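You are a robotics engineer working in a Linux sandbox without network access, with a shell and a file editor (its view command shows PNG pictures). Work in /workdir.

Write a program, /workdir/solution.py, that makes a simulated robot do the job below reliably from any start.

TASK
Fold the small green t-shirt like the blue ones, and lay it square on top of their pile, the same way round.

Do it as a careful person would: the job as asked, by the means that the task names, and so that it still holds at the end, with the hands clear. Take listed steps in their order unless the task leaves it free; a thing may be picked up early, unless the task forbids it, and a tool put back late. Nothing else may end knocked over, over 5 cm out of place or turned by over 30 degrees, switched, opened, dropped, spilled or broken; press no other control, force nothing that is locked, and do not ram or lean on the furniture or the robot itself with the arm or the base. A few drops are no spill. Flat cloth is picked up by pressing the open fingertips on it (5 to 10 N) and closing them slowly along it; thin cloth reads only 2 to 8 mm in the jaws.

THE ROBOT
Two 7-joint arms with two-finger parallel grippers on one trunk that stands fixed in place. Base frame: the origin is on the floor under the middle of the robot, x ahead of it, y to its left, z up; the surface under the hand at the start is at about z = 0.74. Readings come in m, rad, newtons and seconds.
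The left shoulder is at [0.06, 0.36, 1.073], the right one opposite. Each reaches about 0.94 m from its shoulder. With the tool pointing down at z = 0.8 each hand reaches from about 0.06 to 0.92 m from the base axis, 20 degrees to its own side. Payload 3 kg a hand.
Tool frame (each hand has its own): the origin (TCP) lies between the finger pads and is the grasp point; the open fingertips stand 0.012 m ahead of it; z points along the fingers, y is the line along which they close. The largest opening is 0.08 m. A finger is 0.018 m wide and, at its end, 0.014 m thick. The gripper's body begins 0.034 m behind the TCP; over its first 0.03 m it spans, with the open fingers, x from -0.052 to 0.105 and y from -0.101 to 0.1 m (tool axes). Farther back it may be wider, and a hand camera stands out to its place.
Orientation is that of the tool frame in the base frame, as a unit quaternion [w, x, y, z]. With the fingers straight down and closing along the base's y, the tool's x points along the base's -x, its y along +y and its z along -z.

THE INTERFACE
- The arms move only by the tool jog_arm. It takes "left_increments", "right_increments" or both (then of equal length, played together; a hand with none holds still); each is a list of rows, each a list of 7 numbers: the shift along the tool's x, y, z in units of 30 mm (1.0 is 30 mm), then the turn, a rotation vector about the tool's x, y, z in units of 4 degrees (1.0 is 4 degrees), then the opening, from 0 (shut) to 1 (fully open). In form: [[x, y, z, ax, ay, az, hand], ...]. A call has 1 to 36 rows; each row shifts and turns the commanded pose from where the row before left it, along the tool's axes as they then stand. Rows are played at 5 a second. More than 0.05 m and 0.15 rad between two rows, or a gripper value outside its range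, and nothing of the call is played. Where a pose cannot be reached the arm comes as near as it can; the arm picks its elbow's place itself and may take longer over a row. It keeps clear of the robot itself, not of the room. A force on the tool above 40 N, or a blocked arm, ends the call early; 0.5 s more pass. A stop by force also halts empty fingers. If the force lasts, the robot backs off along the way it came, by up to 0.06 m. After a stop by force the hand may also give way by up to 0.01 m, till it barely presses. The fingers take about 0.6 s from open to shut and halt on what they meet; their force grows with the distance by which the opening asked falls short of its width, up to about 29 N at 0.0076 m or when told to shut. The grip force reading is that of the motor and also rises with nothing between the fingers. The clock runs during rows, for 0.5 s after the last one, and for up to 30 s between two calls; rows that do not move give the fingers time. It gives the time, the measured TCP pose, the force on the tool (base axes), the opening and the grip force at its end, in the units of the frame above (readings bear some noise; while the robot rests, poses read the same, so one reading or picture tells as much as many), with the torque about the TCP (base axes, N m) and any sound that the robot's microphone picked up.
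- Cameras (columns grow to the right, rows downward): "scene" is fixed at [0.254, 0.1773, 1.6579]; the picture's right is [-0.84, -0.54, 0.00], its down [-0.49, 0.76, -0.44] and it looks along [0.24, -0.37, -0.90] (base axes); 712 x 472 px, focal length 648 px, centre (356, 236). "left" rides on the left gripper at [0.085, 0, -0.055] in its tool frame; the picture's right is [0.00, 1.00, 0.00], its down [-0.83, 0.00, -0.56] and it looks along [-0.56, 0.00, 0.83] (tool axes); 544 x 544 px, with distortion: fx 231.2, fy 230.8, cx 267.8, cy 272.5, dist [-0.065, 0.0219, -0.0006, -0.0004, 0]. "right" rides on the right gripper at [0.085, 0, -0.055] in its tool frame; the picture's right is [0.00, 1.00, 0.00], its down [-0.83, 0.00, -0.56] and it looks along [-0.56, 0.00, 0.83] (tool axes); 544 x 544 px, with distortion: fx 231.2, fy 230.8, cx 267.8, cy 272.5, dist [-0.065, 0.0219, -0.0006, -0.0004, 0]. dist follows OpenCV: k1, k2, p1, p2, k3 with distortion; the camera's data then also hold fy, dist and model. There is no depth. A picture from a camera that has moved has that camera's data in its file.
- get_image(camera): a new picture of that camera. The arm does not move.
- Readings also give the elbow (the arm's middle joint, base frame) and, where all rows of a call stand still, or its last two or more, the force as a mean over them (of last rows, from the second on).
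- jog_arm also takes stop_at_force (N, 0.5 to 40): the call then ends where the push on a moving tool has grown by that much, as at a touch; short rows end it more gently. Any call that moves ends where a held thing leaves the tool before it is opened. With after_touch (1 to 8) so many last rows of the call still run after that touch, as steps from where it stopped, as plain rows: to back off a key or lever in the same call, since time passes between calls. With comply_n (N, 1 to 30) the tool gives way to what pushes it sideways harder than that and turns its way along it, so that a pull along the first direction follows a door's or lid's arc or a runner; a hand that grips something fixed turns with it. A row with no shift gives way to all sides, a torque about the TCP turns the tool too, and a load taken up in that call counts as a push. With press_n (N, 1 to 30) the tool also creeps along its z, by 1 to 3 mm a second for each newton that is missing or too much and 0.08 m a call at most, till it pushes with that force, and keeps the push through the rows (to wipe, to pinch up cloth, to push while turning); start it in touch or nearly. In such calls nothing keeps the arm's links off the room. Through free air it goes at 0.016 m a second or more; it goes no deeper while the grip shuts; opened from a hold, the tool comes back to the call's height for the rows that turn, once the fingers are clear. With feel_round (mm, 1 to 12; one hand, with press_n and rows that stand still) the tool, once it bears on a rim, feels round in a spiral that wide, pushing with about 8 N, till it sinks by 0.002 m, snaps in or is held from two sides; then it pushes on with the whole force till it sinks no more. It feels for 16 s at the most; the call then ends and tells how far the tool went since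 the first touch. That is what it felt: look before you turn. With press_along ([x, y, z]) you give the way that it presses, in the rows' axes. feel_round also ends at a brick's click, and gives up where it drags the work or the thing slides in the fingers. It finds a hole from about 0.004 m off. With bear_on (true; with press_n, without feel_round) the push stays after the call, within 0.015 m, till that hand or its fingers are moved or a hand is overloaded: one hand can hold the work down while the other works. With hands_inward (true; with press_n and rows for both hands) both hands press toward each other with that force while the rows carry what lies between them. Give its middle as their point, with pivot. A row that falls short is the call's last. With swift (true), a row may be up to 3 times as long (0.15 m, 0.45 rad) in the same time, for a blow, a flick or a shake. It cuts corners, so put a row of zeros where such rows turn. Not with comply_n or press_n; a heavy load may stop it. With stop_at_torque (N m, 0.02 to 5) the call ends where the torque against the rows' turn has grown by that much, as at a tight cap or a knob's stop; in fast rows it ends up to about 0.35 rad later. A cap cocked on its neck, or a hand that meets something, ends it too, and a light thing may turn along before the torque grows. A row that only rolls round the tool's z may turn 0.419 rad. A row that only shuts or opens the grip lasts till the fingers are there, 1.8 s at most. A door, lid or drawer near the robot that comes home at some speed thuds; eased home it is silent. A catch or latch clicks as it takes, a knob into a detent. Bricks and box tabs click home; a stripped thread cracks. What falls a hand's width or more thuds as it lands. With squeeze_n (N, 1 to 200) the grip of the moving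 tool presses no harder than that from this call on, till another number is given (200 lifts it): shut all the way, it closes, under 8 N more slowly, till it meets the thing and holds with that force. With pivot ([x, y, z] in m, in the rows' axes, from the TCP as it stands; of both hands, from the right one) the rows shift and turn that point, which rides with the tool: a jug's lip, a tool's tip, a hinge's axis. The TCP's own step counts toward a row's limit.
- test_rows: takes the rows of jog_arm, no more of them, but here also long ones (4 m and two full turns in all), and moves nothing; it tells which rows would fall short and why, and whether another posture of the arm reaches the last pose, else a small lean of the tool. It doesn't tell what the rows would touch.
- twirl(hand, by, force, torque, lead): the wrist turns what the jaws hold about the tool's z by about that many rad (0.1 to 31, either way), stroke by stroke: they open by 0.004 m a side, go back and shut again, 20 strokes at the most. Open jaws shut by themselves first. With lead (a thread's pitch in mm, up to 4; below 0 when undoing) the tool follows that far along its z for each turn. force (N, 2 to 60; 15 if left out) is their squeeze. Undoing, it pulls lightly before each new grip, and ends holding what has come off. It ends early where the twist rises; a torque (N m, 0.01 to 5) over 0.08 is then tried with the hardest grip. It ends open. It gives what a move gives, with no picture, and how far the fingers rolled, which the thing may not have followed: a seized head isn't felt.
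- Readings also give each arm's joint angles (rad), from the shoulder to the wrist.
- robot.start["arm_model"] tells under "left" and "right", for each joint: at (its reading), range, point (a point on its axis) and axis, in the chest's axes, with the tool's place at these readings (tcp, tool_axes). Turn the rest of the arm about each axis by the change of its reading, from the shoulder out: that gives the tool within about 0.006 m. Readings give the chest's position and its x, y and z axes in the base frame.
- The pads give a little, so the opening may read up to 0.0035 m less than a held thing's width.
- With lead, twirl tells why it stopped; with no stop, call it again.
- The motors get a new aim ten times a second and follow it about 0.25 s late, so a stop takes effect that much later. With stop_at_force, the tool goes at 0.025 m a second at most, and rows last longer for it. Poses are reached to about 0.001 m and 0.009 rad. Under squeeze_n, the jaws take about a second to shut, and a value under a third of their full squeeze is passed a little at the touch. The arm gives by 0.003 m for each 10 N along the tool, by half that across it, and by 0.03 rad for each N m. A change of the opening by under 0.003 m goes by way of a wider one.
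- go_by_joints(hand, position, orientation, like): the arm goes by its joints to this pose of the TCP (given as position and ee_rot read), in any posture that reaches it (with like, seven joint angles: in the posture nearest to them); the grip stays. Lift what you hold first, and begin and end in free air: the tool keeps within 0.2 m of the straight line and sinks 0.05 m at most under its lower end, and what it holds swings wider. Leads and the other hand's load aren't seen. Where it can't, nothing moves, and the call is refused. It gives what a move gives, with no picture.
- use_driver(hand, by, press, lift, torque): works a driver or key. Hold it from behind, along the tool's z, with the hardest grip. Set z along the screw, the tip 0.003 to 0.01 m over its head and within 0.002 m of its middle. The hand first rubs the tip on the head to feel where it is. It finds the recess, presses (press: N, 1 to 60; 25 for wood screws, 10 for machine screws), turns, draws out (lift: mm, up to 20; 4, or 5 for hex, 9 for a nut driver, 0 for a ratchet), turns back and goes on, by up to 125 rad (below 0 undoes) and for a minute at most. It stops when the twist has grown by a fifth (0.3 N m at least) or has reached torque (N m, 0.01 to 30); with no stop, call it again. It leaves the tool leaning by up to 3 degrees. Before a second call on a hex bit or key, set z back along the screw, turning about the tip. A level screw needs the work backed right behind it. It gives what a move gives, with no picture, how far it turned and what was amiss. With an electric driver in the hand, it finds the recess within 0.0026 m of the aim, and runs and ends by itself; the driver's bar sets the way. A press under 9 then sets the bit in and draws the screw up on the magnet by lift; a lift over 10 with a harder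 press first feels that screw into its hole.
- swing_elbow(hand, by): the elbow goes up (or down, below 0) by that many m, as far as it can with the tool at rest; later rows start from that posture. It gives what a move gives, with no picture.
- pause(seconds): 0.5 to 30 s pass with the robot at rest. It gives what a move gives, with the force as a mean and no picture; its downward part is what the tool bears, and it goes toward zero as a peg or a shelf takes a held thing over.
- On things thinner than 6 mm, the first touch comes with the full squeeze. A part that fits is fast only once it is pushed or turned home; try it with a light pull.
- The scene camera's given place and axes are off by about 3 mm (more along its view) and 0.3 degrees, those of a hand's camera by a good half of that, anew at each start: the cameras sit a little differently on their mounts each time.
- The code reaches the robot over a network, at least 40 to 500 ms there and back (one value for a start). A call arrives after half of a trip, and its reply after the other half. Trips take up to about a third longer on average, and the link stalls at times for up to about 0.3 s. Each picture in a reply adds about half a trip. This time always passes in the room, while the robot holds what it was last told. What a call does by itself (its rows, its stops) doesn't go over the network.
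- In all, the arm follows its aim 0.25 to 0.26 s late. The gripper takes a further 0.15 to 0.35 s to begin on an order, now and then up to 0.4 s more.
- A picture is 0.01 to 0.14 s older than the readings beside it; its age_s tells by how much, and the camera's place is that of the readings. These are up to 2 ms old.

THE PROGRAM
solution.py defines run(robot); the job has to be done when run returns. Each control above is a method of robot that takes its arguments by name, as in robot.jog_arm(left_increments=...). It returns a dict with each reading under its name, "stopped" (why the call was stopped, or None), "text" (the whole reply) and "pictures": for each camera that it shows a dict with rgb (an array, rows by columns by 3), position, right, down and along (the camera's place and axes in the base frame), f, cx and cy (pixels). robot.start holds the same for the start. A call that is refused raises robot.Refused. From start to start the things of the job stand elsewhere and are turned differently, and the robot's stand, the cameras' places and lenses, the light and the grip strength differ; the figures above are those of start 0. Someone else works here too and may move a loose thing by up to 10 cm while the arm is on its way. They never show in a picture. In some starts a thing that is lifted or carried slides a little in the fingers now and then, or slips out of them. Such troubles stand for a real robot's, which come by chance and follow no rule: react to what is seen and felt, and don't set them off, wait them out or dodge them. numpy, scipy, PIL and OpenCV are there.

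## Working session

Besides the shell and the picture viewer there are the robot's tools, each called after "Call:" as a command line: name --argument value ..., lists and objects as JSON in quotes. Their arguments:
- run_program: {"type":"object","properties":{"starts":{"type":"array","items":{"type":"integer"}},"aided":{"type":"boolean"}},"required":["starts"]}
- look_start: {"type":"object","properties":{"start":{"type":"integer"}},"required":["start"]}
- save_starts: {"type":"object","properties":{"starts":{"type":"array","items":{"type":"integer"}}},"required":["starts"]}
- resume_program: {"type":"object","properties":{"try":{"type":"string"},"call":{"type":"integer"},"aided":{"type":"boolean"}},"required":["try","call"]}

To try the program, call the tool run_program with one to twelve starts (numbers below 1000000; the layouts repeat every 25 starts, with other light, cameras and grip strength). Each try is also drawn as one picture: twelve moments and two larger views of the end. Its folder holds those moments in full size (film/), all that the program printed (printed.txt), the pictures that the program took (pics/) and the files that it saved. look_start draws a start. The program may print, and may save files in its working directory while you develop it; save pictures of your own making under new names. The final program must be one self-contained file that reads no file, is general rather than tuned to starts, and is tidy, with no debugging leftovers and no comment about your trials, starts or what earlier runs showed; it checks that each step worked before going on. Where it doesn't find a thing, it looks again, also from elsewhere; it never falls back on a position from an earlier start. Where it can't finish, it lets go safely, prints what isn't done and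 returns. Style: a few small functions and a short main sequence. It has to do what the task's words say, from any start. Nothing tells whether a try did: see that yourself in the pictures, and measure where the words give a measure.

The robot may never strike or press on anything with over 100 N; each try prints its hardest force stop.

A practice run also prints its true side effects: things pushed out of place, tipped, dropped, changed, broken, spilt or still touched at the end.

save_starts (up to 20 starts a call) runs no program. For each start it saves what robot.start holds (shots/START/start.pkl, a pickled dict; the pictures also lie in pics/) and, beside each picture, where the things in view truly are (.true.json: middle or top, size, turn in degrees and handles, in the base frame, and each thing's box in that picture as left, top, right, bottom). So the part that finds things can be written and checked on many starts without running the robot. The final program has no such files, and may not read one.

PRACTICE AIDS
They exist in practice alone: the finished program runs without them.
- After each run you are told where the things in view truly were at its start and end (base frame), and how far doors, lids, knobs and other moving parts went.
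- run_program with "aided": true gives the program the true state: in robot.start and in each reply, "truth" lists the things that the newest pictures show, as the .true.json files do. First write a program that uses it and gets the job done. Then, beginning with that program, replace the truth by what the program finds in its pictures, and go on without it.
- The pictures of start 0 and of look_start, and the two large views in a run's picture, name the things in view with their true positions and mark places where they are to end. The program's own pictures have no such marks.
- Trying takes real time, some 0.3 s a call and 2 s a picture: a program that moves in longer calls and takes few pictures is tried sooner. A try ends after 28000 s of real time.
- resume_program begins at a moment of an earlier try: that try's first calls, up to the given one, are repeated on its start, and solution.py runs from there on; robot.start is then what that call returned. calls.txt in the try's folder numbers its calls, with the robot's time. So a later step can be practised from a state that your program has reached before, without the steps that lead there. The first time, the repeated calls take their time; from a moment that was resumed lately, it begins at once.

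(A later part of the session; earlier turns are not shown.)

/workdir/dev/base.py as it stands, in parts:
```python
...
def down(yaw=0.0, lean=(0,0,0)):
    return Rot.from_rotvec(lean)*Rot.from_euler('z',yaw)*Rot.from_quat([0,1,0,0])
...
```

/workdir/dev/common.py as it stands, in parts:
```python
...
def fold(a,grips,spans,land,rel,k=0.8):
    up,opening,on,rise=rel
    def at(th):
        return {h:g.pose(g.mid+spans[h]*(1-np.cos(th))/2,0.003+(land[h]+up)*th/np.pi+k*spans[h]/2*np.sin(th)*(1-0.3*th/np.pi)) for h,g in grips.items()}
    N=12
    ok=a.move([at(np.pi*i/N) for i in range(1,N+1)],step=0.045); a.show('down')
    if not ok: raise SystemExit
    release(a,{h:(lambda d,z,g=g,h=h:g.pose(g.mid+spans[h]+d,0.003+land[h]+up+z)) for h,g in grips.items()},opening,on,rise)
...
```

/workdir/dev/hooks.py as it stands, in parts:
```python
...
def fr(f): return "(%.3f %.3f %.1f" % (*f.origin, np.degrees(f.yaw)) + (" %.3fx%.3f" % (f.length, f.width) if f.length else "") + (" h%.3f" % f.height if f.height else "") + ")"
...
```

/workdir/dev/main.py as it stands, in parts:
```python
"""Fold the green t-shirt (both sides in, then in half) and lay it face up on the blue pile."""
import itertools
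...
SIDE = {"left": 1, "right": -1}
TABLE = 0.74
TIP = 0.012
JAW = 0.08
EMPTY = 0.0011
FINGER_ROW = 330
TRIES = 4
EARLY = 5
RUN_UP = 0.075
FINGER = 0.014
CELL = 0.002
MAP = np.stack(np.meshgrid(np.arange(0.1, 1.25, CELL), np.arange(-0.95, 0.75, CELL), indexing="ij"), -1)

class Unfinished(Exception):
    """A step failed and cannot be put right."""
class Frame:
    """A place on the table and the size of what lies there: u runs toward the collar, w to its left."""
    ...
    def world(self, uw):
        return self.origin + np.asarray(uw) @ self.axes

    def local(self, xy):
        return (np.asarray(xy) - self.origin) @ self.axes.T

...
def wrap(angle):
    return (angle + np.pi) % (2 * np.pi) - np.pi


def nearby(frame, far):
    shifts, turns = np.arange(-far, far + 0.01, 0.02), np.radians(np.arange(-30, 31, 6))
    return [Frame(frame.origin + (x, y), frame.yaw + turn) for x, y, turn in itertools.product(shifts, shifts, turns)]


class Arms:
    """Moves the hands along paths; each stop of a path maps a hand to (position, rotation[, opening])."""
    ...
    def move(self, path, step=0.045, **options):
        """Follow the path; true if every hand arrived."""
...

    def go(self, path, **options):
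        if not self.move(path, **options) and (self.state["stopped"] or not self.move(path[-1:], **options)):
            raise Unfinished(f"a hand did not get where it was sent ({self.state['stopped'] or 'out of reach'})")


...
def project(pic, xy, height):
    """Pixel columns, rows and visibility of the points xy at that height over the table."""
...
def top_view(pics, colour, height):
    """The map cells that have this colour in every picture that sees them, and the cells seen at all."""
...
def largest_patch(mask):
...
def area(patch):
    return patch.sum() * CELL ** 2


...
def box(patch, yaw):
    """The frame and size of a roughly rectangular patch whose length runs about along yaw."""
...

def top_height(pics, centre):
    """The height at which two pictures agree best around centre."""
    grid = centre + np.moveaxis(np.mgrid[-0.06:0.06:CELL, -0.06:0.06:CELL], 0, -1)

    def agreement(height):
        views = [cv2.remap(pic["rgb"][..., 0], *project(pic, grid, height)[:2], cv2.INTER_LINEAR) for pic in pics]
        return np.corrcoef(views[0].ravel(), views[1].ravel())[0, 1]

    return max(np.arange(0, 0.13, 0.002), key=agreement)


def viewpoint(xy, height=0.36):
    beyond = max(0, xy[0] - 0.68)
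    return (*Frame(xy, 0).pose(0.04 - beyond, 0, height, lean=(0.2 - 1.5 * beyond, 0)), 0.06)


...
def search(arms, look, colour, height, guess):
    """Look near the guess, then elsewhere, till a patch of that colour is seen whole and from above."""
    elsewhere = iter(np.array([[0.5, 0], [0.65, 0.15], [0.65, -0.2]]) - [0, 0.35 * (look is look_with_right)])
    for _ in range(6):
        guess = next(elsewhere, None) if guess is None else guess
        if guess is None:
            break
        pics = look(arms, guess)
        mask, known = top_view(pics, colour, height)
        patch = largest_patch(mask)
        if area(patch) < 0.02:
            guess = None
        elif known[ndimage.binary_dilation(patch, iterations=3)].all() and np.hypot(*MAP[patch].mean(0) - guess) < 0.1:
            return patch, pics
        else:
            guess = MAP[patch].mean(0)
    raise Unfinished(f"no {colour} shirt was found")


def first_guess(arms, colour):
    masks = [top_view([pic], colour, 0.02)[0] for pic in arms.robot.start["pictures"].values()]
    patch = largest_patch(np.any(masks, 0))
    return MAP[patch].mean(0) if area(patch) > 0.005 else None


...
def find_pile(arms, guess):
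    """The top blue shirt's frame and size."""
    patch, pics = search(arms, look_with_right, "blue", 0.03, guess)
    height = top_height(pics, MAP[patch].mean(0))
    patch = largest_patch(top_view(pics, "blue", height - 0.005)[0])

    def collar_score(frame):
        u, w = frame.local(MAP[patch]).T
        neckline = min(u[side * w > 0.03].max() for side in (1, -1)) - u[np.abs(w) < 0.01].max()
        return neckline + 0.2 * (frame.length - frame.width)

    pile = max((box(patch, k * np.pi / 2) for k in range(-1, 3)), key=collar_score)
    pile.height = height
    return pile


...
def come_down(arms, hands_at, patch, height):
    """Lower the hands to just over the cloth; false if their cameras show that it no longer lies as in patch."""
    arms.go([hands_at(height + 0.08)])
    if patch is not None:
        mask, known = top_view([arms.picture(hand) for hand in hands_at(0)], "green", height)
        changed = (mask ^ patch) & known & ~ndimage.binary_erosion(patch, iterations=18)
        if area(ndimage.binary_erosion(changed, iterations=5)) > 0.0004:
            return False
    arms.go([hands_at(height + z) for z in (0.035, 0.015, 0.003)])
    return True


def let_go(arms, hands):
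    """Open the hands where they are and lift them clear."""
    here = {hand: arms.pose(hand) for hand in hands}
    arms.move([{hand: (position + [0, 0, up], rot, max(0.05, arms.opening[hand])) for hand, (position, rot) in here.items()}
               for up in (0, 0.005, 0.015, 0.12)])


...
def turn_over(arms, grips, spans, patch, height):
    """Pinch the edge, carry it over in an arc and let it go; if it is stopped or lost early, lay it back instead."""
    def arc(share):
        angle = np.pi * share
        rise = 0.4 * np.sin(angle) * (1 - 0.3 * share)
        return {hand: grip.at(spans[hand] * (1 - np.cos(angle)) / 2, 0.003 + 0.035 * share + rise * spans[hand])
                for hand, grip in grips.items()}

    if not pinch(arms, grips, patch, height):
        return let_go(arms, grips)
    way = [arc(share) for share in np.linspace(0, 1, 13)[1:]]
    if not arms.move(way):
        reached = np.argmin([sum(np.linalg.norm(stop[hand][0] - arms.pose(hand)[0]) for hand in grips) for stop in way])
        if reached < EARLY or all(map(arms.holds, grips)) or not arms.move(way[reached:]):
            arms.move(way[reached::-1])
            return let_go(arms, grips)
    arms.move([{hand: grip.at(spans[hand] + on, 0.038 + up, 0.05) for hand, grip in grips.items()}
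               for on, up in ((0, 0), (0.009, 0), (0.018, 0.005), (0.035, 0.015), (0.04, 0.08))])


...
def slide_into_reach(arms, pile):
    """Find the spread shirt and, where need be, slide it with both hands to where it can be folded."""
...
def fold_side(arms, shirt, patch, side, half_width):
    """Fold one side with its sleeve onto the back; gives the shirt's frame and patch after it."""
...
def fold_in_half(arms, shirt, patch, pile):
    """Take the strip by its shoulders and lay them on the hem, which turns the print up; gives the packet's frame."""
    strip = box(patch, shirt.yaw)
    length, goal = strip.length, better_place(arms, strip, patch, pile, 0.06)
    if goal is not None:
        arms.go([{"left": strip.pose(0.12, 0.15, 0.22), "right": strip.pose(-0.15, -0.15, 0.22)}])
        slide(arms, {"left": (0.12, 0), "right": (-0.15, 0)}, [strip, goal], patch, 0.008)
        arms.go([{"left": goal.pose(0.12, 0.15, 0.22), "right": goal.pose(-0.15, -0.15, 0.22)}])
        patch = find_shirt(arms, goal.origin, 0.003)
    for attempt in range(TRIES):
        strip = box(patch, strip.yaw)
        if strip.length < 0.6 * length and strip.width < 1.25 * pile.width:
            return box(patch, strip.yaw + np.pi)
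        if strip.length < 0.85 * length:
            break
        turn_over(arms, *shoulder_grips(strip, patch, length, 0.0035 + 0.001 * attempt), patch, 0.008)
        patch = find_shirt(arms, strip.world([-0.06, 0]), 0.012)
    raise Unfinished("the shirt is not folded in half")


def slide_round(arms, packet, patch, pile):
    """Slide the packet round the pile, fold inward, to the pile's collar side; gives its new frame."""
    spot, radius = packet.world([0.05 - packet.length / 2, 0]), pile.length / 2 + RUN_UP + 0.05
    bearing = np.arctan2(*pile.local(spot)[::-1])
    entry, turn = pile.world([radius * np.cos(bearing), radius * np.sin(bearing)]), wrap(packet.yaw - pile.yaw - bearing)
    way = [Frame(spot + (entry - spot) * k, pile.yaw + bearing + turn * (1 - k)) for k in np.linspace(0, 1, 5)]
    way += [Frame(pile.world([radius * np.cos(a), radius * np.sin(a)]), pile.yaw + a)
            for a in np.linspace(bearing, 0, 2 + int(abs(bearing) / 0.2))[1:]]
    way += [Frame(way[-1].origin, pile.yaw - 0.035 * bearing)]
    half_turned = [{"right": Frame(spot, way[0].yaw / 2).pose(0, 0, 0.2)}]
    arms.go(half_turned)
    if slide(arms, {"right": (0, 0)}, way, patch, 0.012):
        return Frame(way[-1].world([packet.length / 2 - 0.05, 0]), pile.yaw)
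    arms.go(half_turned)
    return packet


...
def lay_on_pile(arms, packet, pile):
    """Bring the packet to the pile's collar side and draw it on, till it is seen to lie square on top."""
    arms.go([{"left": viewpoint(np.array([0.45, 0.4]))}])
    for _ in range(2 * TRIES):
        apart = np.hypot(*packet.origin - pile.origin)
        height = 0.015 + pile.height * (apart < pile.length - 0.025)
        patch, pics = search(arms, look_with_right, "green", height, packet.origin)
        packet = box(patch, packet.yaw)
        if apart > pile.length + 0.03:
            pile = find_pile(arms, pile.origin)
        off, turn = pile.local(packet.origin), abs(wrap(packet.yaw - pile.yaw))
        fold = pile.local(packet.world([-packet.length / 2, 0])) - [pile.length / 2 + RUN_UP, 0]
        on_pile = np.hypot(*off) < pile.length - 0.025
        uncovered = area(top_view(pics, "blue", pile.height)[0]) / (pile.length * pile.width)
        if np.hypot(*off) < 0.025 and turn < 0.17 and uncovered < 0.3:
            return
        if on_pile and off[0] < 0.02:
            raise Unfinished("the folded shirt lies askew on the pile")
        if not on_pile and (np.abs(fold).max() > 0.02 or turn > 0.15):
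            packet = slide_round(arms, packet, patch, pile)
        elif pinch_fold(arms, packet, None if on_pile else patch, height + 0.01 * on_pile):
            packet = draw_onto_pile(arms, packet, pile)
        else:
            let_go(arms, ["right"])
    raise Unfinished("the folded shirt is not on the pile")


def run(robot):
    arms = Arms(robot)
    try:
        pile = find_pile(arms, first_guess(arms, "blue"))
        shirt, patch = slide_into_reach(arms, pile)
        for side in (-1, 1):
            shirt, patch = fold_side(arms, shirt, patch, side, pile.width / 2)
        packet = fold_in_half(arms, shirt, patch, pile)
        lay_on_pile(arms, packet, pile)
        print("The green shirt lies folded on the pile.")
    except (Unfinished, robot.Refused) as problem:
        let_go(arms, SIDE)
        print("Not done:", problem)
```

View /workdir/dev/a.png

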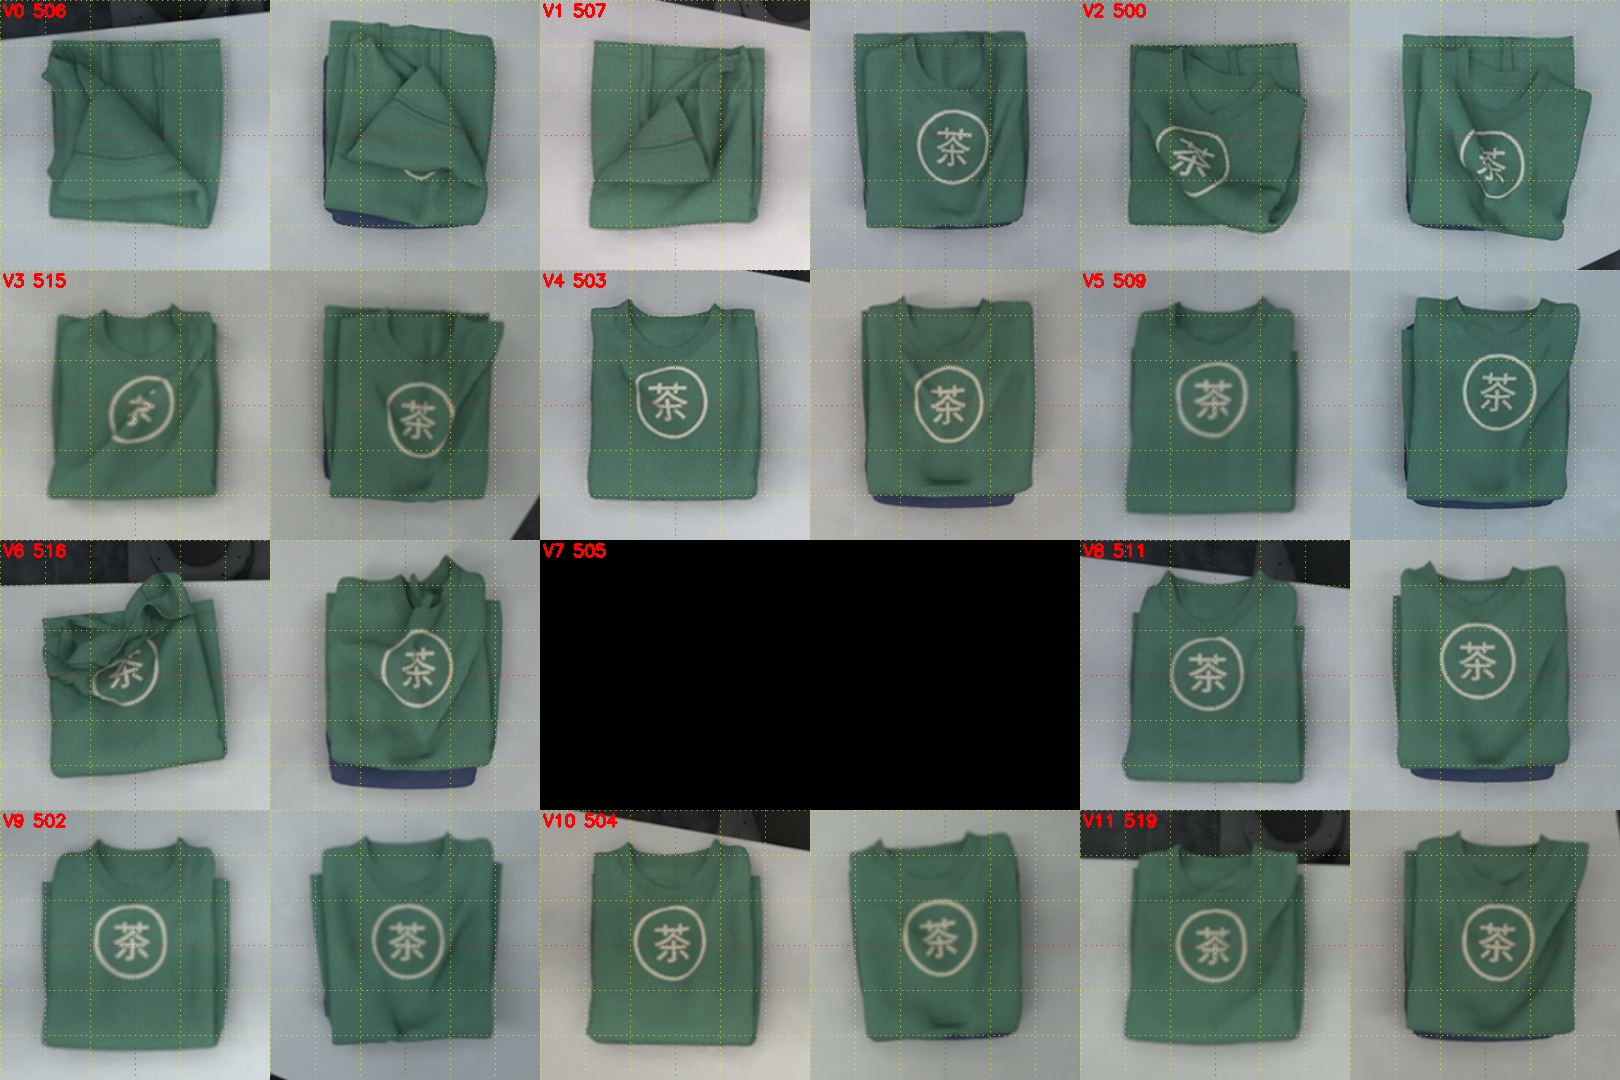

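```bash
cd /workdir && sed -n 2p runs/021_start435/log.txt | cut -c1-330; python3 - <<'E'
s=open('dev/main.py').read()
def rep(a,b):
    global s
    assert s.count(a)==1,a
    s=s.replace(a,b)
rep('''"""Fold the green t-shirt (both sides in, then in half) and lay it face up on the blue pile."""''',
'''"""Fold the green t-shirt like the blue ones and lay it square on their pile.

The shirt lies face down. Its sides are folded in to the pile's width, then its shoulders are laid on its hem,
which turns the print up. The packet is slid to the pile's collar side and drawn onto the pile by its fold.
Lengths are in metres, angles in radians, and heights count from the table top.
"""''')
rep('''TABLE = 0.74
TIP = 0.012
JAW = 0.08
EMPTY = 0.0011
FINGER_ROW = 330
TRIES = 4
EARLY = 5
RUN_UP = 0.075
FINGER = 0.014
CELL = 0.002
''','''TABLE = 0.74        # z of the table top
TIP = 0.012         # the fingertips stand this far ahead of the TCP
FINGER = 0.014      # thickness of a fingertip
JAW = 0.08          # widest opening
EMPTY = 0.0011      # shut jaws that read less hold nothing
FINGER_ROW = 330    # below this row a hand camera sees its own fingers
RUN_UP = 0.075      # gap between packet and pile before the packet is drawn on
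TRIES = 4           # attempts at each step
CELL = 0.002        # cell size of the map of the table
''')
rep('reached < EARLY or','reached < 5 or')
rep('''        if area(patch) < 0.02:
            guess = None
        elif known[ndimage.binary_dilation(patch, iterations=3)].all() and np.hypot(*MAP[patch].mean(0) - guess) < 0.1:
            return patch, pics
        else:
            guess = MAP[patch].mean(0)
''','''        whole = area(patch) > 0.02 and known[ndimage.binary_dilation(patch, iterations=3)].all()
        if whole and np.hypot(*MAP[patch].mean(0) - guess) < 0.1:
            return patch, pics
        guess = MAP[patch].mean(0) if area(patch) > 0.01 else None
''')
rep('1.25 * pile.width','1.35 * pile.width')
rep('''def nearby(frame, far):
''','''def nearby(frame, far):
    """Frames shifted by up to `far` and turned by up to 30 degrees."""
''')
rep('''    def go(self, path, **options):
        if not self.move(path, **options) and (self.state["stopped"] or not self.move(path[-1:], **options)):''',
'''    def go(self, path):
        """Follow a path through free air, making up for a shortfall once."""
        if not self.move(path) and (self.state["stopped"] or not self.move(path[-1:])):''')
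rep('''def viewpoint(xy, height=0.36):
''','''def viewpoint(xy, height=0.36):
    """The hand's pose and opening from which its camera looks down on xy."""
''')
rep('''def top_height(pics, centre):''','''def top_height(pics, centre):''')
rep('''    """The top blue shirt's frame and size."""''','''    """The top blue shirt's frame and size; its collar is at the end where the neckline dips."""''')
rep('''    """Lower the hands to just over the cloth; false if their cameras show that it no longer lies as in patch."""''',
    '''    """Lower the hands to just over the cloth; false if their cameras show that it has left the given patch."""''')
rep('''    arms.move([{hand: (position + [0, 0, up], rot, max(0.05, arms.opening[hand])) for hand, (position, rot) in here.items()}
               for up in (0, 0.005, 0.015, 0.12)])''','''    arms.move([{hand: (position + [0, 0, up], rot, max(0.05, arms.opening[hand]))
                for hand, (position, rot) in here.items()} for up in (0, 0.005, 0.015, 0.12)])''')
rep('''    entry, turn = pile.world([radius * np.cos(bearing), radius * np.sin(bearing)]), wrap(packet.yaw - pile.yaw - bearing)
''','''    entry = pile.world([radius * np.cos(bearing), radius * np.sin(bearing)])
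    turn = wrap(packet.yaw - pile.yaw - bearing)
''')
rep('''    arms.go([{"left": viewpoint(np.array([0.45, 0.4]))}])
''','''    arms.go([{"left": viewpoint(arms.shoulder["left"][:2] + [0.39, 0.04])}])  # out of the right arm's way
''')
s=s[:s.index('def run(robot):')]+'''def run(robot):
    arms, undone = Arms(robot), "folded and not on the pile"
    try:
        pile = find_pile(arms, first_guess(arms, "blue"))
        shirt, patch = slide_into_reach(arms, pile)
        for side in (-1, 1):
            shirt, patch = fold_side(arms, shirt, patch, side, pile.width / 2)
        packet = fold_in_half(arms, shirt, patch, pile)
        undone = "square on the pile"
        lay_on_pile(arms, packet, pile)
        print("The green shirt lies folded on the pile.")
    except Exception as problem:  # whatever went wrong, the hands must not stay on the cloth
        let_go(arms, SIDE)
        print(f"Not done: the green shirt is not {undone} ({problem}).")
'''
rep('raise Unfinished("the shirt is not folded in half")','raise Unfinished("the fold in half did not come out right")')
rep('raise Unfinished("the folded shirt is not on the pile")','raise Unfinished("the packet could not be drawn onto the pile")')
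rep('raise Unfinished("the folded shirt lies askew on the pile")','raise Unfinished("the packet lies askew")')
open('dev/main.py','w').write(s)
E
awk 'length>120{print FILENAME": "FNR": "length}' dev/main.py; python3 -m pyflakes dev/main.py 2>&1 | head; wc -l dev/main.py; sed -n '/^def turn_over/,/^def strain/p;/^def lay_on_pile/,$p' dev/main.py
```

```text
M run:661 t=93.0 23:28:33 | l [0.4683, 0.1058, 0.8596] F[-0.3, -0.6, -0.5] o=0.004 g=24.9 q=[-0.424, 0.344, 0.918, 2.424, -0.367, 0.581, -0.876] | r [0.4557, -0.039, 0.8582] F[-1.1, 0.4, 0.2] o=0.0027 g=23.6 q=[-0.26, 0.424, 0.885, 2.337, -0.435, 0.599, -0.524]
python3.13: No module named pyflakes
575 dev/main.py
def turn_over(arms, grips, spans, patch, height):
    """Pinch the edge, carry it over in an arc and let it go; if it is stopped or lost early, lay it back instead."""
    def arc(share):
        angle = np.pi * share
        rise = 0.4 * np.sin(angle) * (1 - 0.3 * share)
        return {hand: grip.at(spans[hand] * (1 - np.cos(angle)) / 2, 0.003 + 0.035 * share + rise * spans[hand])
                for hand, grip in grips.items()}

    if not pinch(arms, grips, patch, height):
        return let_go(arms, grips)
    way = [arc(share) for share in np.linspace(0, 1, 13)[1:]]
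    if not arms.move(way):
        reached = np.argmin([sum(np.linalg.norm(stop[hand][0] - arms.pose(hand)[0]) for hand in grips) for stop in way])
        if reached < 5 or all(map(arms.holds, grips)) or not arms.move(way[reached:]):
            arms.move(way[reached::-1])
            return let_go(arms, grips)
    arms.move([{hand: grip.at(spans[hand] + on, 0.038 + up, 0.05) for hand, grip in grips.items()}
               for on, up in ((0, 0), (0.009, 0), (0.018, 0.005), (0.035, 0.015), (0.04, 0.08))])


def strain(arms, shirt):
def lay_on_pile(arms, packet, pile):
    """Bring the packet to the pile's collar side and draw it on, till it is seen to lie square on top."""
    arms.go([{"left": viewpoint(arms.shoulder["left"][:2] + [0.39, 0.04])}])  # out of the right arm's way
    for _ in range(2 * TRIES):
        apart = np.hypot(*packet.origin - pile.origin)
        height = 0.015 + pile.height * (apart < pile.length - 0.025)
        patch, pics = search(arms, look_with_right, "green", height, packet.origin)
        packet = box(patch, packet.yaw)
        if apart > pile.length + 0.03:
            pile = find_pile(arms, pile.origin)
        off, turn = pile.local(packet.origin), abs(wrap(packet.yaw - pile.yaw))
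        fold = pile.local(packet.world([-packet.length / 2, 0])) - [pile.length / 2 + RUN_UP, 0]
        on_pile = np.hypot(*off) < pile.length - 0.025
        uncovered = area(top_view(pics, "blue", pile.height)[0]) / (pile.length * pile.width)
        if np.hypot(*off) < 0.025 and turn < 0.17 and uncovered < 0.3:
            return
        if on_pile and off[0] < 0.02:
            raise Unfinished("the packet lies askew")
        if not on_pile and (np.abs(fold).max() > 0.02 or turn > 0.15):
            packet = slide_round(arms, packet, patch, pile)
        elif pinch_fold(arms, packet, None if on_pile else patch, height + 0.01 * on_pile):
            packet = draw_onto_pile(arms, packet, pile)
        else:
            let_go(arms, ["right"])
    raise Unfinished("the packet could not be drawn onto the pile")


def run(robot):
    arms, undone = Arms(robot), "folded and not on the pile"
    try:
        pile = find_pile(arms, first_guess(arms, "blue"))
        shirt, patch = slide_into_reach(arms, pile)
        for side in (-1, 1):
            shirt, patch = fold_side(arms, shirt, patch, side, pile.width / 2)
        packet = fold_in_half(arms, shirt, patch, pile)
        undone = "square on the pile"
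        lay_on_pile(arms, packet, pile)
        print("The green shirt lies folded on the pile.")
    except Exception as problem:  # whatever went wrong, the hands must not stay on the cloth
        let_go(arms, SIDE)
        print(f"Not done: the green shirt is not {undone} ({problem}).")
```

```bash
cd /workdir && cp dev/main.py solution.py && python3 -c "import solution; print('ok')" && md5sum solution.py && grep -nE "open\(|imwrite|truth|log\(|debug" solution.py; ls runs | grep -E "start6[0-9][0-9]" | head
```

```text
ok
7f94e13519394a60848cebb750e28933  solution.py
```

Call:
run_program --starts '[600,601,602,603,604,605,606,607,608,609,610,611]'

```text
start 600: the program ran to its end; ended at 152 s after 86 calls; force stops 0; side effects: none; picture: runs/024_start600/film.png
truly, at the start (base frame, m): small green t-shirt middle [0.496, 0.048, 0.742]; folded blue t-shirt middle [0.419, -0.398, 0.771], turned -115.0 degrees; folded blue t-shirt middle [0.428, -0.394, 0.75], turned -118.0 degrees
truly, at the end (base frame, m): small green t-shirt middle [0.409, -0.394, 0.794]; folded blue t-shirt middle [0.415, -0.396, 0.771], turned -115.0 degrees; folded blue t-shirt middle [0.427, -0.393, 0.75], turned -118.0 degrees
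The green shirt lies folded on the pile.

start 601: the program ran to its end; ended at 126 s after 75 calls; force stops 0; side effects: none; picture: runs/024_start601/film.png
truly, at the start (base frame, m): small green t-shirt middle [0.511, 0.053, 0.742]; folded blue t-shirt middle [0.537, -0.328, 0.771], turned -115.0 degrees; folded blue t-shirt middle [0.546, -0.324, 0.75], turned -117.0 degrees
truly, at the end (base frame, m): small green t-shirt middle [0.531, -0.323, 0.795]; folded blue t-shirt middle [0.536, -0.328, 0.771], turned -115.0 degrees; folded blue t-shirt middle [0.546, -0.324, 0.75], turned -117.0 degrees
The green shirt lies folded on the pile.

start 602: the program ran to its end; ended at 160 s after 74 calls; force stops 0; side effects: none; picture: runs/024_start602/film.png
truly, at the start (base frame, m): small green t-shirt middle [0.542, 0.006, 0.742]; folded blue t-shirt middle [0.433, -0.423, 0.771], turned -69.0 degrees; folded blue t-shirt middle [0.441, -0.414, 0.75], turned -71.0 degrees
truly, at the end (base frame, m): small green t-shirt middle [0.422, -0.42, 0.794]; folded blue t-shirt middle [0.431, -0.424, 0.771], turned -69.0 degrees; folded blue t-shirt middle [0.441, -0.415, 0.75], turned -71.0 degrees
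The green shirt lies folded on the pile.

start 603: the program ran to its end; ended at 156 s after 84 calls; force stops 0; side effects: none; picture: runs/024_start603/film.png
truly, at the start (base frame, m): small green t-shirt middle [0.494, 0.133, 0.742]; folded blue t-shirt middle [0.531, -0.332, 0.771], turned -111.0 degrees; folded blue t-shirt middle [0.54, -0.328, 0.75], turned -114.0 degrees
truly, at the end (base frame, m): small green t-shirt middle [0.526, -0.335, 0.794]; folded blue t-shirt middle [0.523, -0.328, 0.771], turned -112.0 degrees; folded blue t-shirt middle [0.539, -0.327, 0.75], turned -114.0 degrees
The green shirt lies folded on the pile.

start 604: the program ran to its end; ended at 154 s after 86 calls; force stops 0; side effects: none; picture: runs/024_start604/film.png
truly, at the start (base frame, m): small green t-shirt middle [0.558, -0.02, 0.742]; folded blue t-shirt middle [0.573, -0.525, 0.771], turned -98.0 degrees; folded blue t-shirt middle [0.583, -0.528, 0.75], turned -101.0 degrees
truly, at the end (base frame, m): small green t-shirt middle [0.572, -0.522, 0.793]; folded blue t-shirt middle [0.559, -0.523, 0.771], turned -98.0 degrees; folded blue t-shirt middle [0.58, -0.528, 0.75], turned -101.0 degrees
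The green shirt lies folded on the pile.

start 605: the program ran to its end; ended at 154 s after 84 calls; force stops 0; side effects: none; picture: runs/024_start605/film.png
truly, at the start (base frame, m): small green t-shirt middle [0.584, 0.101, 0.742]; folded blue t-shirt middle [0.486, -0.383, 0.771], turned -80.0 degrees; folded blue t-shirt middle [0.496, -0.371, 0.75], turned -83.0 degrees
truly, at the end (base frame, m): small green t-shirt middle [0.478, -0.396, 0.793]; folded blue t-shirt middle [0.484, -0.383, 0.771], turned -80.0 degrees; folded blue t-shirt middle [0.496, -0.371, 0.75], turned -83.0 degrees
The green shirt lies folded on the pile.

start 606: the program ran to its end; ended at 157 s after 86 calls; force stops 0; side effects: none; picture: runs/024_start606/film.png
truly, at the start (base frame, m): small green t-shirt middle [0.509, 0.071, 0.742]; folded blue t-shirt middle [0.538, -0.318, 0.771], turned -81.0 degrees; folded blue t-shirt middle [0.549, -0.307, 0.75], turned -83.0 degrees
truly, at the end (base frame, m): small green t-shirt middle [0.533, -0.33, 0.792]; folded blue t-shirt middle [0.533, -0.321, 0.771], turned -82.0 degrees; folded blue t-shirt middle [0.548, -0.308, 0.75], turned -84.0 degrees
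The green shirt lies folded on the pile.

start 607: the program ran to its end; ended at 183 s after 95 calls; force stops 0; side effects: none; picture: runs/024_start607/film.png
truly, at the start (base frame, m): small green t-shirt middle [0.626, 0.09, 0.742]; folded blue t-shirt middle [0.497, -0.37, 0.771], turned -87.0 degrees; folded blue t-shirt middle [0.509, -0.364, 0.75], turned -89.0 degrees
truly, at the end (base frame, m): small green t-shirt middle [0.496, -0.366, 0.794]; folded blue t-shirt middle [0.489, -0.37, 0.771], turned -86.0 degrees; folded blue t-shirt middle [0.508, -0.364, 0.75], turned -89.0 degrees
The green shirt lies folded on the pile.

start 608: the program ran to its end; ended at 167 s after 84 calls; force stops 0; side effects: none; picture: runs/024_start608/film.png
truly, at the start (base frame, m): small green t-shirt middle [0.542, 0.051, 0.742]; folded blue t-shirt middle [0.41, -0.39, 0.771], turned -93.0 degrees; folded blue t-shirt middle [0.42, -0.391, 0.75], turned -96.0 degrees
truly, at the end (base frame, m): small green t-shirt middle [0.404, -0.393, 0.794]; folded blue t-shirt middle [0.4, -0.389, 0.771], turned -94.0 degrees; folded blue t-shirt middle [0.418, -0.391, 0.75], turned -96.0 degrees
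The green shirt lies folded on the pile.

start 609: the program ran to its end; ended at 147 s after 84 calls; force stops 0; side effects: none; picture: runs/024_start609/film.png
truly, at the start (base frame, m): small green t-shirt middle [0.476, 0.037, 0.742]; folded blue t-shirt middle [0.456, -0.378, 0.771], turned -81.0 degrees; folded blue t-shirt middle [0.468, -0.367, 0.75], turned -84.0 degrees
truly, at the end (base frame, m): small green t-shirt middle [0.45, -0.373, 0.794]; folded blue t-shirt middle [0.453, -0.378, 0.771], turned -81.0 degrees; folded blue t-shirt middle [0.467, -0.367, 0.75], turned -84.0 degrees
The green shirt lies folded on the pile.

start 610: the program ran to its end; ended at 173 s after 104 calls; force stops 0; side effects: none; picture: runs/024_start610/film.png
truly, at the start (base frame, m): small green t-shirt middle [0.66, 0.181, 0.742]; folded blue t-shirt middle [0.666, -0.365, 0.771], turned -65.0 degrees; folded blue t-shirt middle [0.673, -0.359, 0.75], turned -67.0 degrees
truly, at the end (base frame, m): small green t-shirt middle [0.662, -0.359, 0.792]; folded blue t-shirt middle [0.658, -0.368, 0.771], turned -65.0 degrees; folded blue t-shirt middle [0.671, -0.36, 0.75], turned -68.0 degrees
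The green shirt lies folded on the pile.

start 611: the program ran to its end; ended at 150 s after 75 calls; force stops 0; side effects: none; picture: runs/024_start611/film.png
truly, at the start (base frame, m): small green t-shirt middle [0.544, -0.025, 0.742]; folded blue t-shirt middle [0.533, -0.491, 0.771], turned -96.0 degrees; folded blue t-shirt middle [0.543, -0.493, 0.75], turned -98.0 degrees
truly, at the end (base frame, m): small green t-shirt middle [0.529, -0.493, 0.794]; folded blue t-shirt middle [0.522, -0.489, 0.771], turned -96.0 degrees; folded blue t-shirt middle [0.541, -0.493, 0.75], turned -98.0 degrees
The green shirt lies folded on the pile.
```

```bash
cd /workdir && cat > dev/verify.py <<'E'
import sys,glob,json,cv2,numpy as np
sys.path.insert(0,'/workdir/dev'); import main as m
def load(f):
    d=json.load(open(f[:-4]+'.json')); d['rgb']=cv2.imread(f)[...,::-1].copy()
    return {k:np.array(v) if isinstance(v,list) else v for k,v in d.items()}
def view(pic,fr,h,half=0.15):
    a=half-(np.arange(int(2*half/0.001))+.5)*.001
    col,row,_=m.project(pic,fr.world(np.stack(np.meshgrid(a,a,indexing='ij'),-1)),h)
    im=(255*(cv2.remap(pic['rgb'],col,row,cv2.INTER_CUBIC)/255.)**.75).astype('u1')
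    cv2.rectangle(im,(150-94,150-114),(150+94,150+114),(255,255,0),1); return im[...,::-1].copy()
out=[]
for d in sorted(glob.glob(f'runs/{sys.argv[1]}_*')):
    s=int(d.split('start')[-1]); T=json.load(open(f'shots/{s%25}/pics/000_scene.true.json'))['things']
    t=max([t for t in T if 'blue' in t['name']],key=lambda t:t['centre'][2]); fr=m.Frame(t['centre'][:2],np.radians(t['yaw']+90))
    P=sorted(glob.glob(d+'/pics/*_right.png')); last=[load(f) for f in P[-2:]]
    g=m.box(m.largest_patch(m.top_view(last,'green',0.05)[0]),fr.yaw)
    print(s,'off mm',(1000*fr.local(g.origin)).round(),'turn %.1f'%np.degrees(m.wrap(g.yaw-fr.yaw)),'size %.3fx%.3f'%(g.length,g.width))
    im=np.hstack([view(load(P[1]),fr,0.035),view(last[-1],fr,0.05)]); cv2.putText(im,str(s),(3,16),0,.55,(0,0,255),2); out.append(im)
while len(out)%3: out.append(out[0]*0)
cv2.imwrite('dev/a.png',cv2.resize(np.vstack([np.hstack(out[i:i+3]) for i in range(0,len(out),3)]),None,fx=.85,fy=.85,interpolation=cv2.INTER_AREA))
E
python3 dev/verify.py 024
```

```text
600 off mm [-0.  3.] turn 0.7 size 0.211x0.181
601 off mm [3. 3.] turn 0.7 size 0.221x0.190
602 off mm [-3.  9.] turn 3.2 size 0.224x0.180
603 off mm [ 3. -5.] turn -0.4 size 0.222x0.189
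604 off mm [-0.  2.] turn 0.1 size 0.218x0.181
605 off mm [ -4. -11.] turn -2.7 size 0.227x0.186
606 off mm [ -0. -13.] turn -6.2 size 0.223x0.184
607 off mm [7. 4.] turn 1.4 size 0.223x0.181
608 off mm [ 3. -2.] turn -2.5 size 0.220x0.182
609 off mm [3. 9.] turn 1.7 size 0.218x0.180
610 off mm [0. 7.] turn 3.0 size 0.218x0.188
611 off mm [-1.  0.] turn 0.0 size 0.225x0.177
```

View /workdir/dev/a.png

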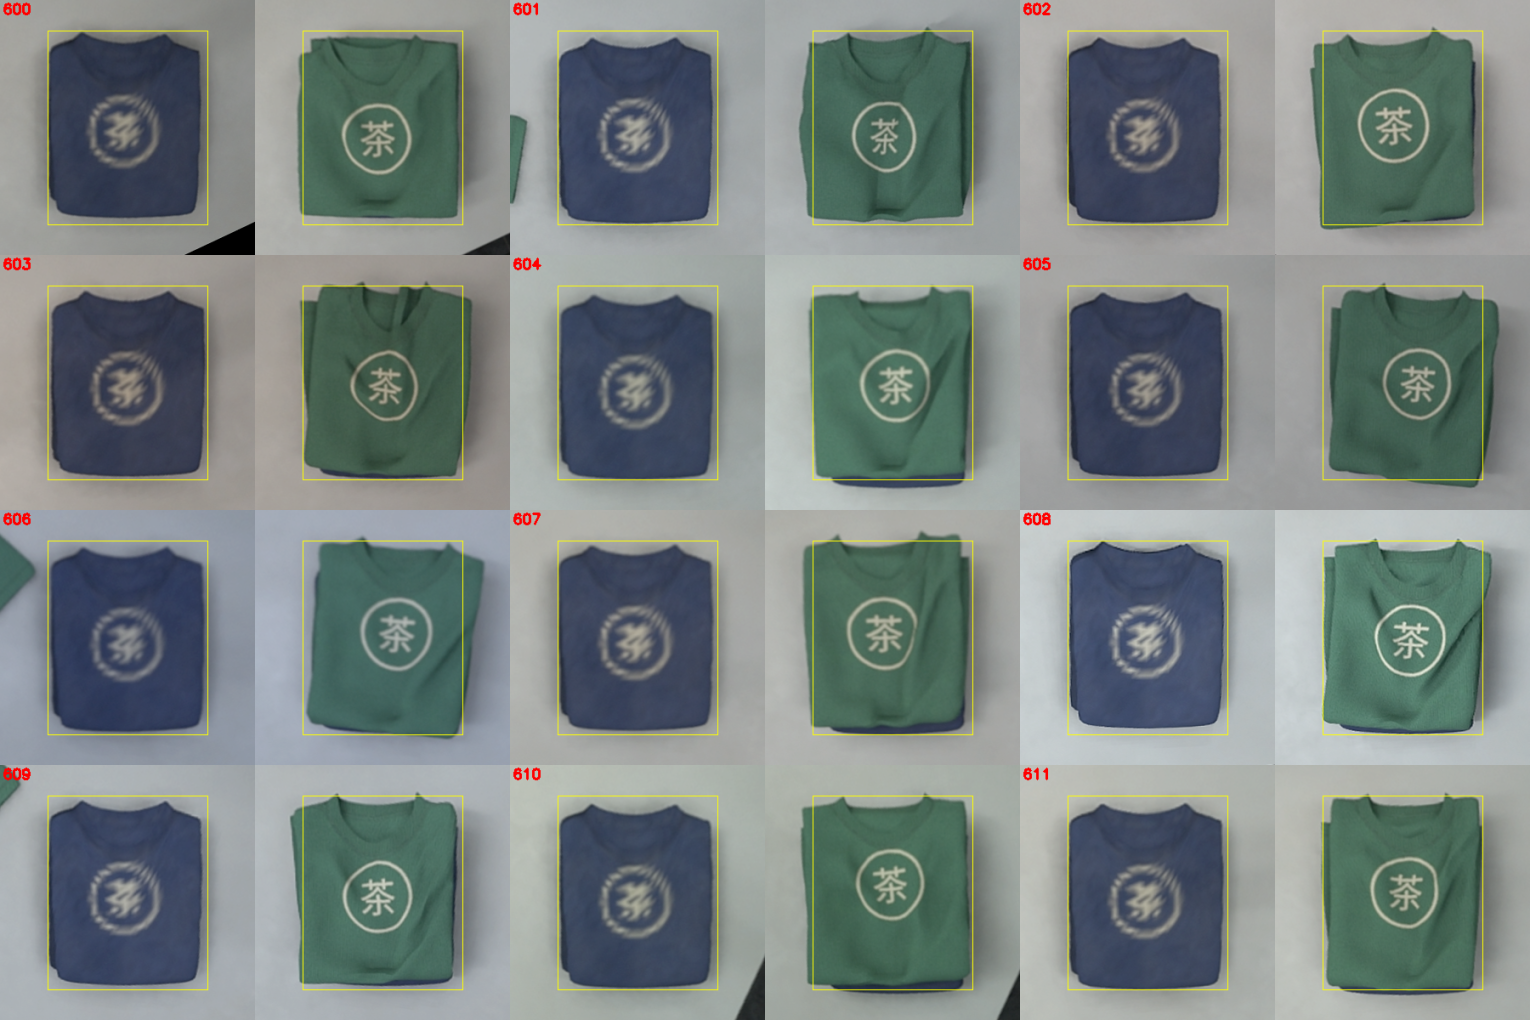

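Call:
run_program --starts '[612,613,614,615,616,617,618,619,620,621,622,623]'

```text
start 612: the program ran to its end; ended at 143 s after 84 calls; force stops 0; side effects: none; picture: runs/025_start612/film.png
truly, at the start (base frame, m): small green t-shirt middle [0.458, 0.116, 0.742]; folded blue t-shirt middle [0.414, -0.361, 0.771], turned -70.0 degrees; folded blue t-shirt middle [0.423, -0.352, 0.75], turned -72.0 degrees
truly, at the end (base frame, m): small green t-shirt middle [0.412, -0.36, 0.793]; folded blue t-shirt middle [0.407, -0.363, 0.771], turned -70.0 degrees; folded blue t-shirt middle [0.421, -0.353, 0.75], turned -72.0 degrees
The green shirt lies folded on the pile.

start 613: the program ran to its end; ended at 148 s after 86 calls; force stops 0; side effects: none; picture: runs/025_start613/film.png
truly, at the start (base frame, m): small green t-shirt middle [0.502, 0.005, 0.742]; folded blue t-shirt middle [0.521, -0.428, 0.771], turned -104.0 degrees; folded blue t-shirt middle [0.531, -0.428, 0.75], turned -107.0 degrees
truly, at the end (base frame, m): small green t-shirt middle [0.52, -0.429, 0.793]; folded blue t-shirt middle [0.521, -0.428, 0.771], turned -104.0 degrees; folded blue t-shirt middle [0.531, -0.428, 0.75], turned -107.0 degrees
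The green shirt lies folded on the pile.

start 614: the program ran to its end; ended at 179 s after 84 calls; force stops 0; side effects: none; picture: runs/025_start614/film.png
truly, at the start (base frame, m): small green t-shirt middle [0.485, 0.0, 0.742]; folded blue t-shirt middle [0.482, -0.433, 0.771], turned -117.0 degrees; folded blue t-shirt middle [0.491, -0.429, 0.75], turned -120.0 degrees
truly, at the end (base frame, m): small green t-shirt middle [0.485, -0.433, 0.793]; folded blue t-shirt middle [0.482, -0.432, 0.771], turned -117.0 degrees; folded blue t-shirt middle [0.491, -0.429, 0.75], turned -120.0 degrees
The green shirt lies folded on the pile.

start 615: the program ran to its end; ended at 172 s after 84 calls; force stops 0; side effects: none; picture: runs/025_start615/film.png
truly, at the start (base frame, m): small green t-shirt middle [0.545, -0.069, 0.742]; folded blue t-shirt middle [0.497, -0.54, 0.771], turned -57.0 degrees; folded blue t-shirt middle [0.502, -0.535, 0.75], turned -60.0 degrees
truly, at the end (base frame, m): small green t-shirt middle [0.497, -0.537, 0.794]; folded blue t-shirt middle [0.491, -0.544, 0.771], turned -57.0 degrees; folded blue t-shirt middle [0.501, -0.535, 0.75], turned -60.0 degrees
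The green shirt lies folded on the pile.

start 616: the program ran to its end; ended at 159 s after 95 calls; force stops 0; side effects: none; picture: runs/025_start616/film.png
truly, at the start (base frame, m): small green t-shirt middle [0.597, 0.107, 0.742]; folded blue t-shirt middle [0.636, -0.351, 0.771], turned -122.0 degrees; folded blue t-shirt middle [0.644, -0.348, 0.75], turned -125.0 degrees
truly, at the end (base frame, m): small green t-shirt middle [0.632, -0.355, 0.794]; folded blue t-shirt middle [0.629, -0.345, 0.771], turned -123.0 degrees; folded blue t-shirt middle [0.643, -0.347, 0.75], turned -125.0 degrees
The green shirt lies folded on the pile.

start 617: the program ran to its end; ended at 136 s after 75 calls; force stops 0; side effects: none; picture: runs/025_start617/film.png
truly, at the start (base frame, m): small green t-shirt middle [0.527, 0.028, 0.742]; folded blue t-shirt middle [0.442, -0.497, 0.771], turned -91.0 degrees; folded blue t-shirt middle [0.452, -0.494, 0.75], turned -93.0 degrees
truly, at the end (base frame, m): small green t-shirt middle [0.437, -0.495, 0.794]; folded blue t-shirt middle [0.44, -0.497, 0.771], turned -91.0 degrees; folded blue t-shirt middle [0.452, -0.494, 0.75], turned -93.0 degrees
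The green shirt lies folded on the pile.

start 618: the program ran to its end; ended at 178 s after 84 calls; force stops 0; side effects: none; picture: runs/025_start618/film.png
truly, at the start (base frame, m): small green t-shirt middle [0.486, 0.041, 0.742]; folded blue t-shirt middle [0.421, -0.458, 0.771], turned -112.0 degrees; folded blue t-shirt middle [0.431, -0.454, 0.75], turned -114.0 degrees
truly, at the end (base frame, m): small green t-shirt middle [0.423, -0.456, 0.793]; folded blue t-shirt middle [0.421, -0.458, 0.771], turned -112.0 degrees; folded blue t-shirt middle [0.431, -0.454, 0.75], turned -114.0 degrees
The green shirt lies folded on the pile.

start 619: the program ran to its end; ended at 145 s after 84 calls; force stops 0; side effects: none; picture: runs/025_start619/film.png
truly, at the start (base frame, m): small green t-shirt middle [0.555, 0.122, 0.742]; folded blue t-shirt middle [0.554, -0.409, 0.771], turned -99.0 degrees; folded blue t-shirt middle [0.564, -0.412, 0.75], turned -102.0 degrees
truly, at the end (base frame, m): small green t-shirt middle [0.553, -0.411, 0.793]; folded blue t-shirt middle [0.552, -0.409, 0.771], turned -99.0 degrees; folded blue t-shirt middle [0.564, -0.412, 0.75], turned -102.0 degrees
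The green shirt lies folded on the pile.

start 620: the program ran to its end; ended at 124 s after 75 calls; force stops 0; side effects: none; picture: runs/025_start620/film.png
truly, at the start (base frame, m): small green t-shirt middle [0.543, 0.009, 0.742]; folded blue t-shirt middle [0.394, -0.386, 0.771], turned -105.0 degrees; folded blue t-shirt middle [0.404, -0.386, 0.75], turned -108.0 degrees
truly, at the end (base frame, m): small green t-shirt middle [0.386, -0.392, 0.793]; folded blue t-shirt middle [0.394, -0.386, 0.771], turned -105.0 degrees; folded blue t-shirt middle [0.404, -0.386, 0.75], turned -108.0 degrees
The green shirt lies folded on the pile.

start 621: the program ran to its end; ended at 176 s after 84 calls; force stops 0; side effects: none; picture: runs/025_start621/film.png
truly, at the start (base frame, m): small green t-shirt middle [0.469, 0.032, 0.742]; folded blue t-shirt middle [0.554, -0.42, 0.771], turned -58.0 degrees; folded blue t-shirt middle [0.559, -0.415, 0.75], turned -60.0 degrees
truly, at the end (base frame, m): small green t-shirt middle [0.549, -0.422, 0.794]; folded blue t-shirt middle [0.552, -0.421, 0.771], turned -57.0 degrees; folded blue t-shirt middle [0.559, -0.415, 0.75], turned -60.0 degrees
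The green shirt lies folded on the pile.

start 622: the program ran to its end; ended at 142 s after 75 calls; force stops 0; side effects: none; picture: runs/025_start622/film.png
truly, at the start (base frame, m): small green t-shirt middle [0.536, 0.026, 0.742]; folded blue t-shirt middle [0.491, -0.508, 0.771], turned -91.0 degrees; folded blue t-shirt middle [0.501, -0.506, 0.75], turned -94.0 degrees
truly, at the end (base frame, m): small green t-shirt middle [0.49, -0.507, 0.794]; folded blue t-shirt middle [0.488, -0.508, 0.771], turned -91.0 degrees; folded blue t-shirt middle [0.501, -0.506, 0.75], turned -94.0 degrees
The green shirt lies folded on the pile.

start 623: the program ran to its end; ended at 155 s after 84 calls; force stops 0; side effects: none; picture: runs/025_start623/film.png
truly, at the start (base frame, m): small green t-shirt middle [0.521, 0.072, 0.742]; folded blue t-shirt middle [0.411, -0.37, 0.771], turned -106.0 degrees; folded blue t-shirt middle [0.421, -0.369, 0.75], turned -109.0 degrees
truly, at the end (base frame, m): small green t-shirt middle [0.41, -0.373, 0.794]; folded blue t-shirt middle [0.411, -0.37, 0.771], turned -106.0 degrees; folded blue t-shirt middle [0.421, -0.369, 0.75], turned -109.0 degrees
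The green shirt lies folded on the pile.
```

```bash
cd /workdir && python3 dev/verify.py 025
```

```text
612 off mm [5. 1.] turn 1.8 size 0.222x0.182
613 off mm [ 6. -1.] turn 1.8 size 0.223x0.192
614 off mm [5. 0.] turn -1.1 size 0.219x0.189
615 off mm [10.  2.] turn 1.1 size 0.223x0.181
616 off mm [ 5. -9.] turn 0.9 size 0.218x0.184
617 off mm [ 0. -0.] turn 1.4 size 0.227x0.176
618 off mm [7. 3.] turn 3.1 size 0.224x0.181
619 off mm [6. 0.] turn -0.4 size 0.223x0.181
620 off mm [ 2. -7.] turn -3.7 size 0.223x0.174
621 off mm [4. 0.] turn 0.7 size 0.216x0.181
622 off mm [5. 1.] turn 3.0 size 0.223x0.184
623 off mm [ 8. -4.] turn -0.3 size 0.224x0.187
```

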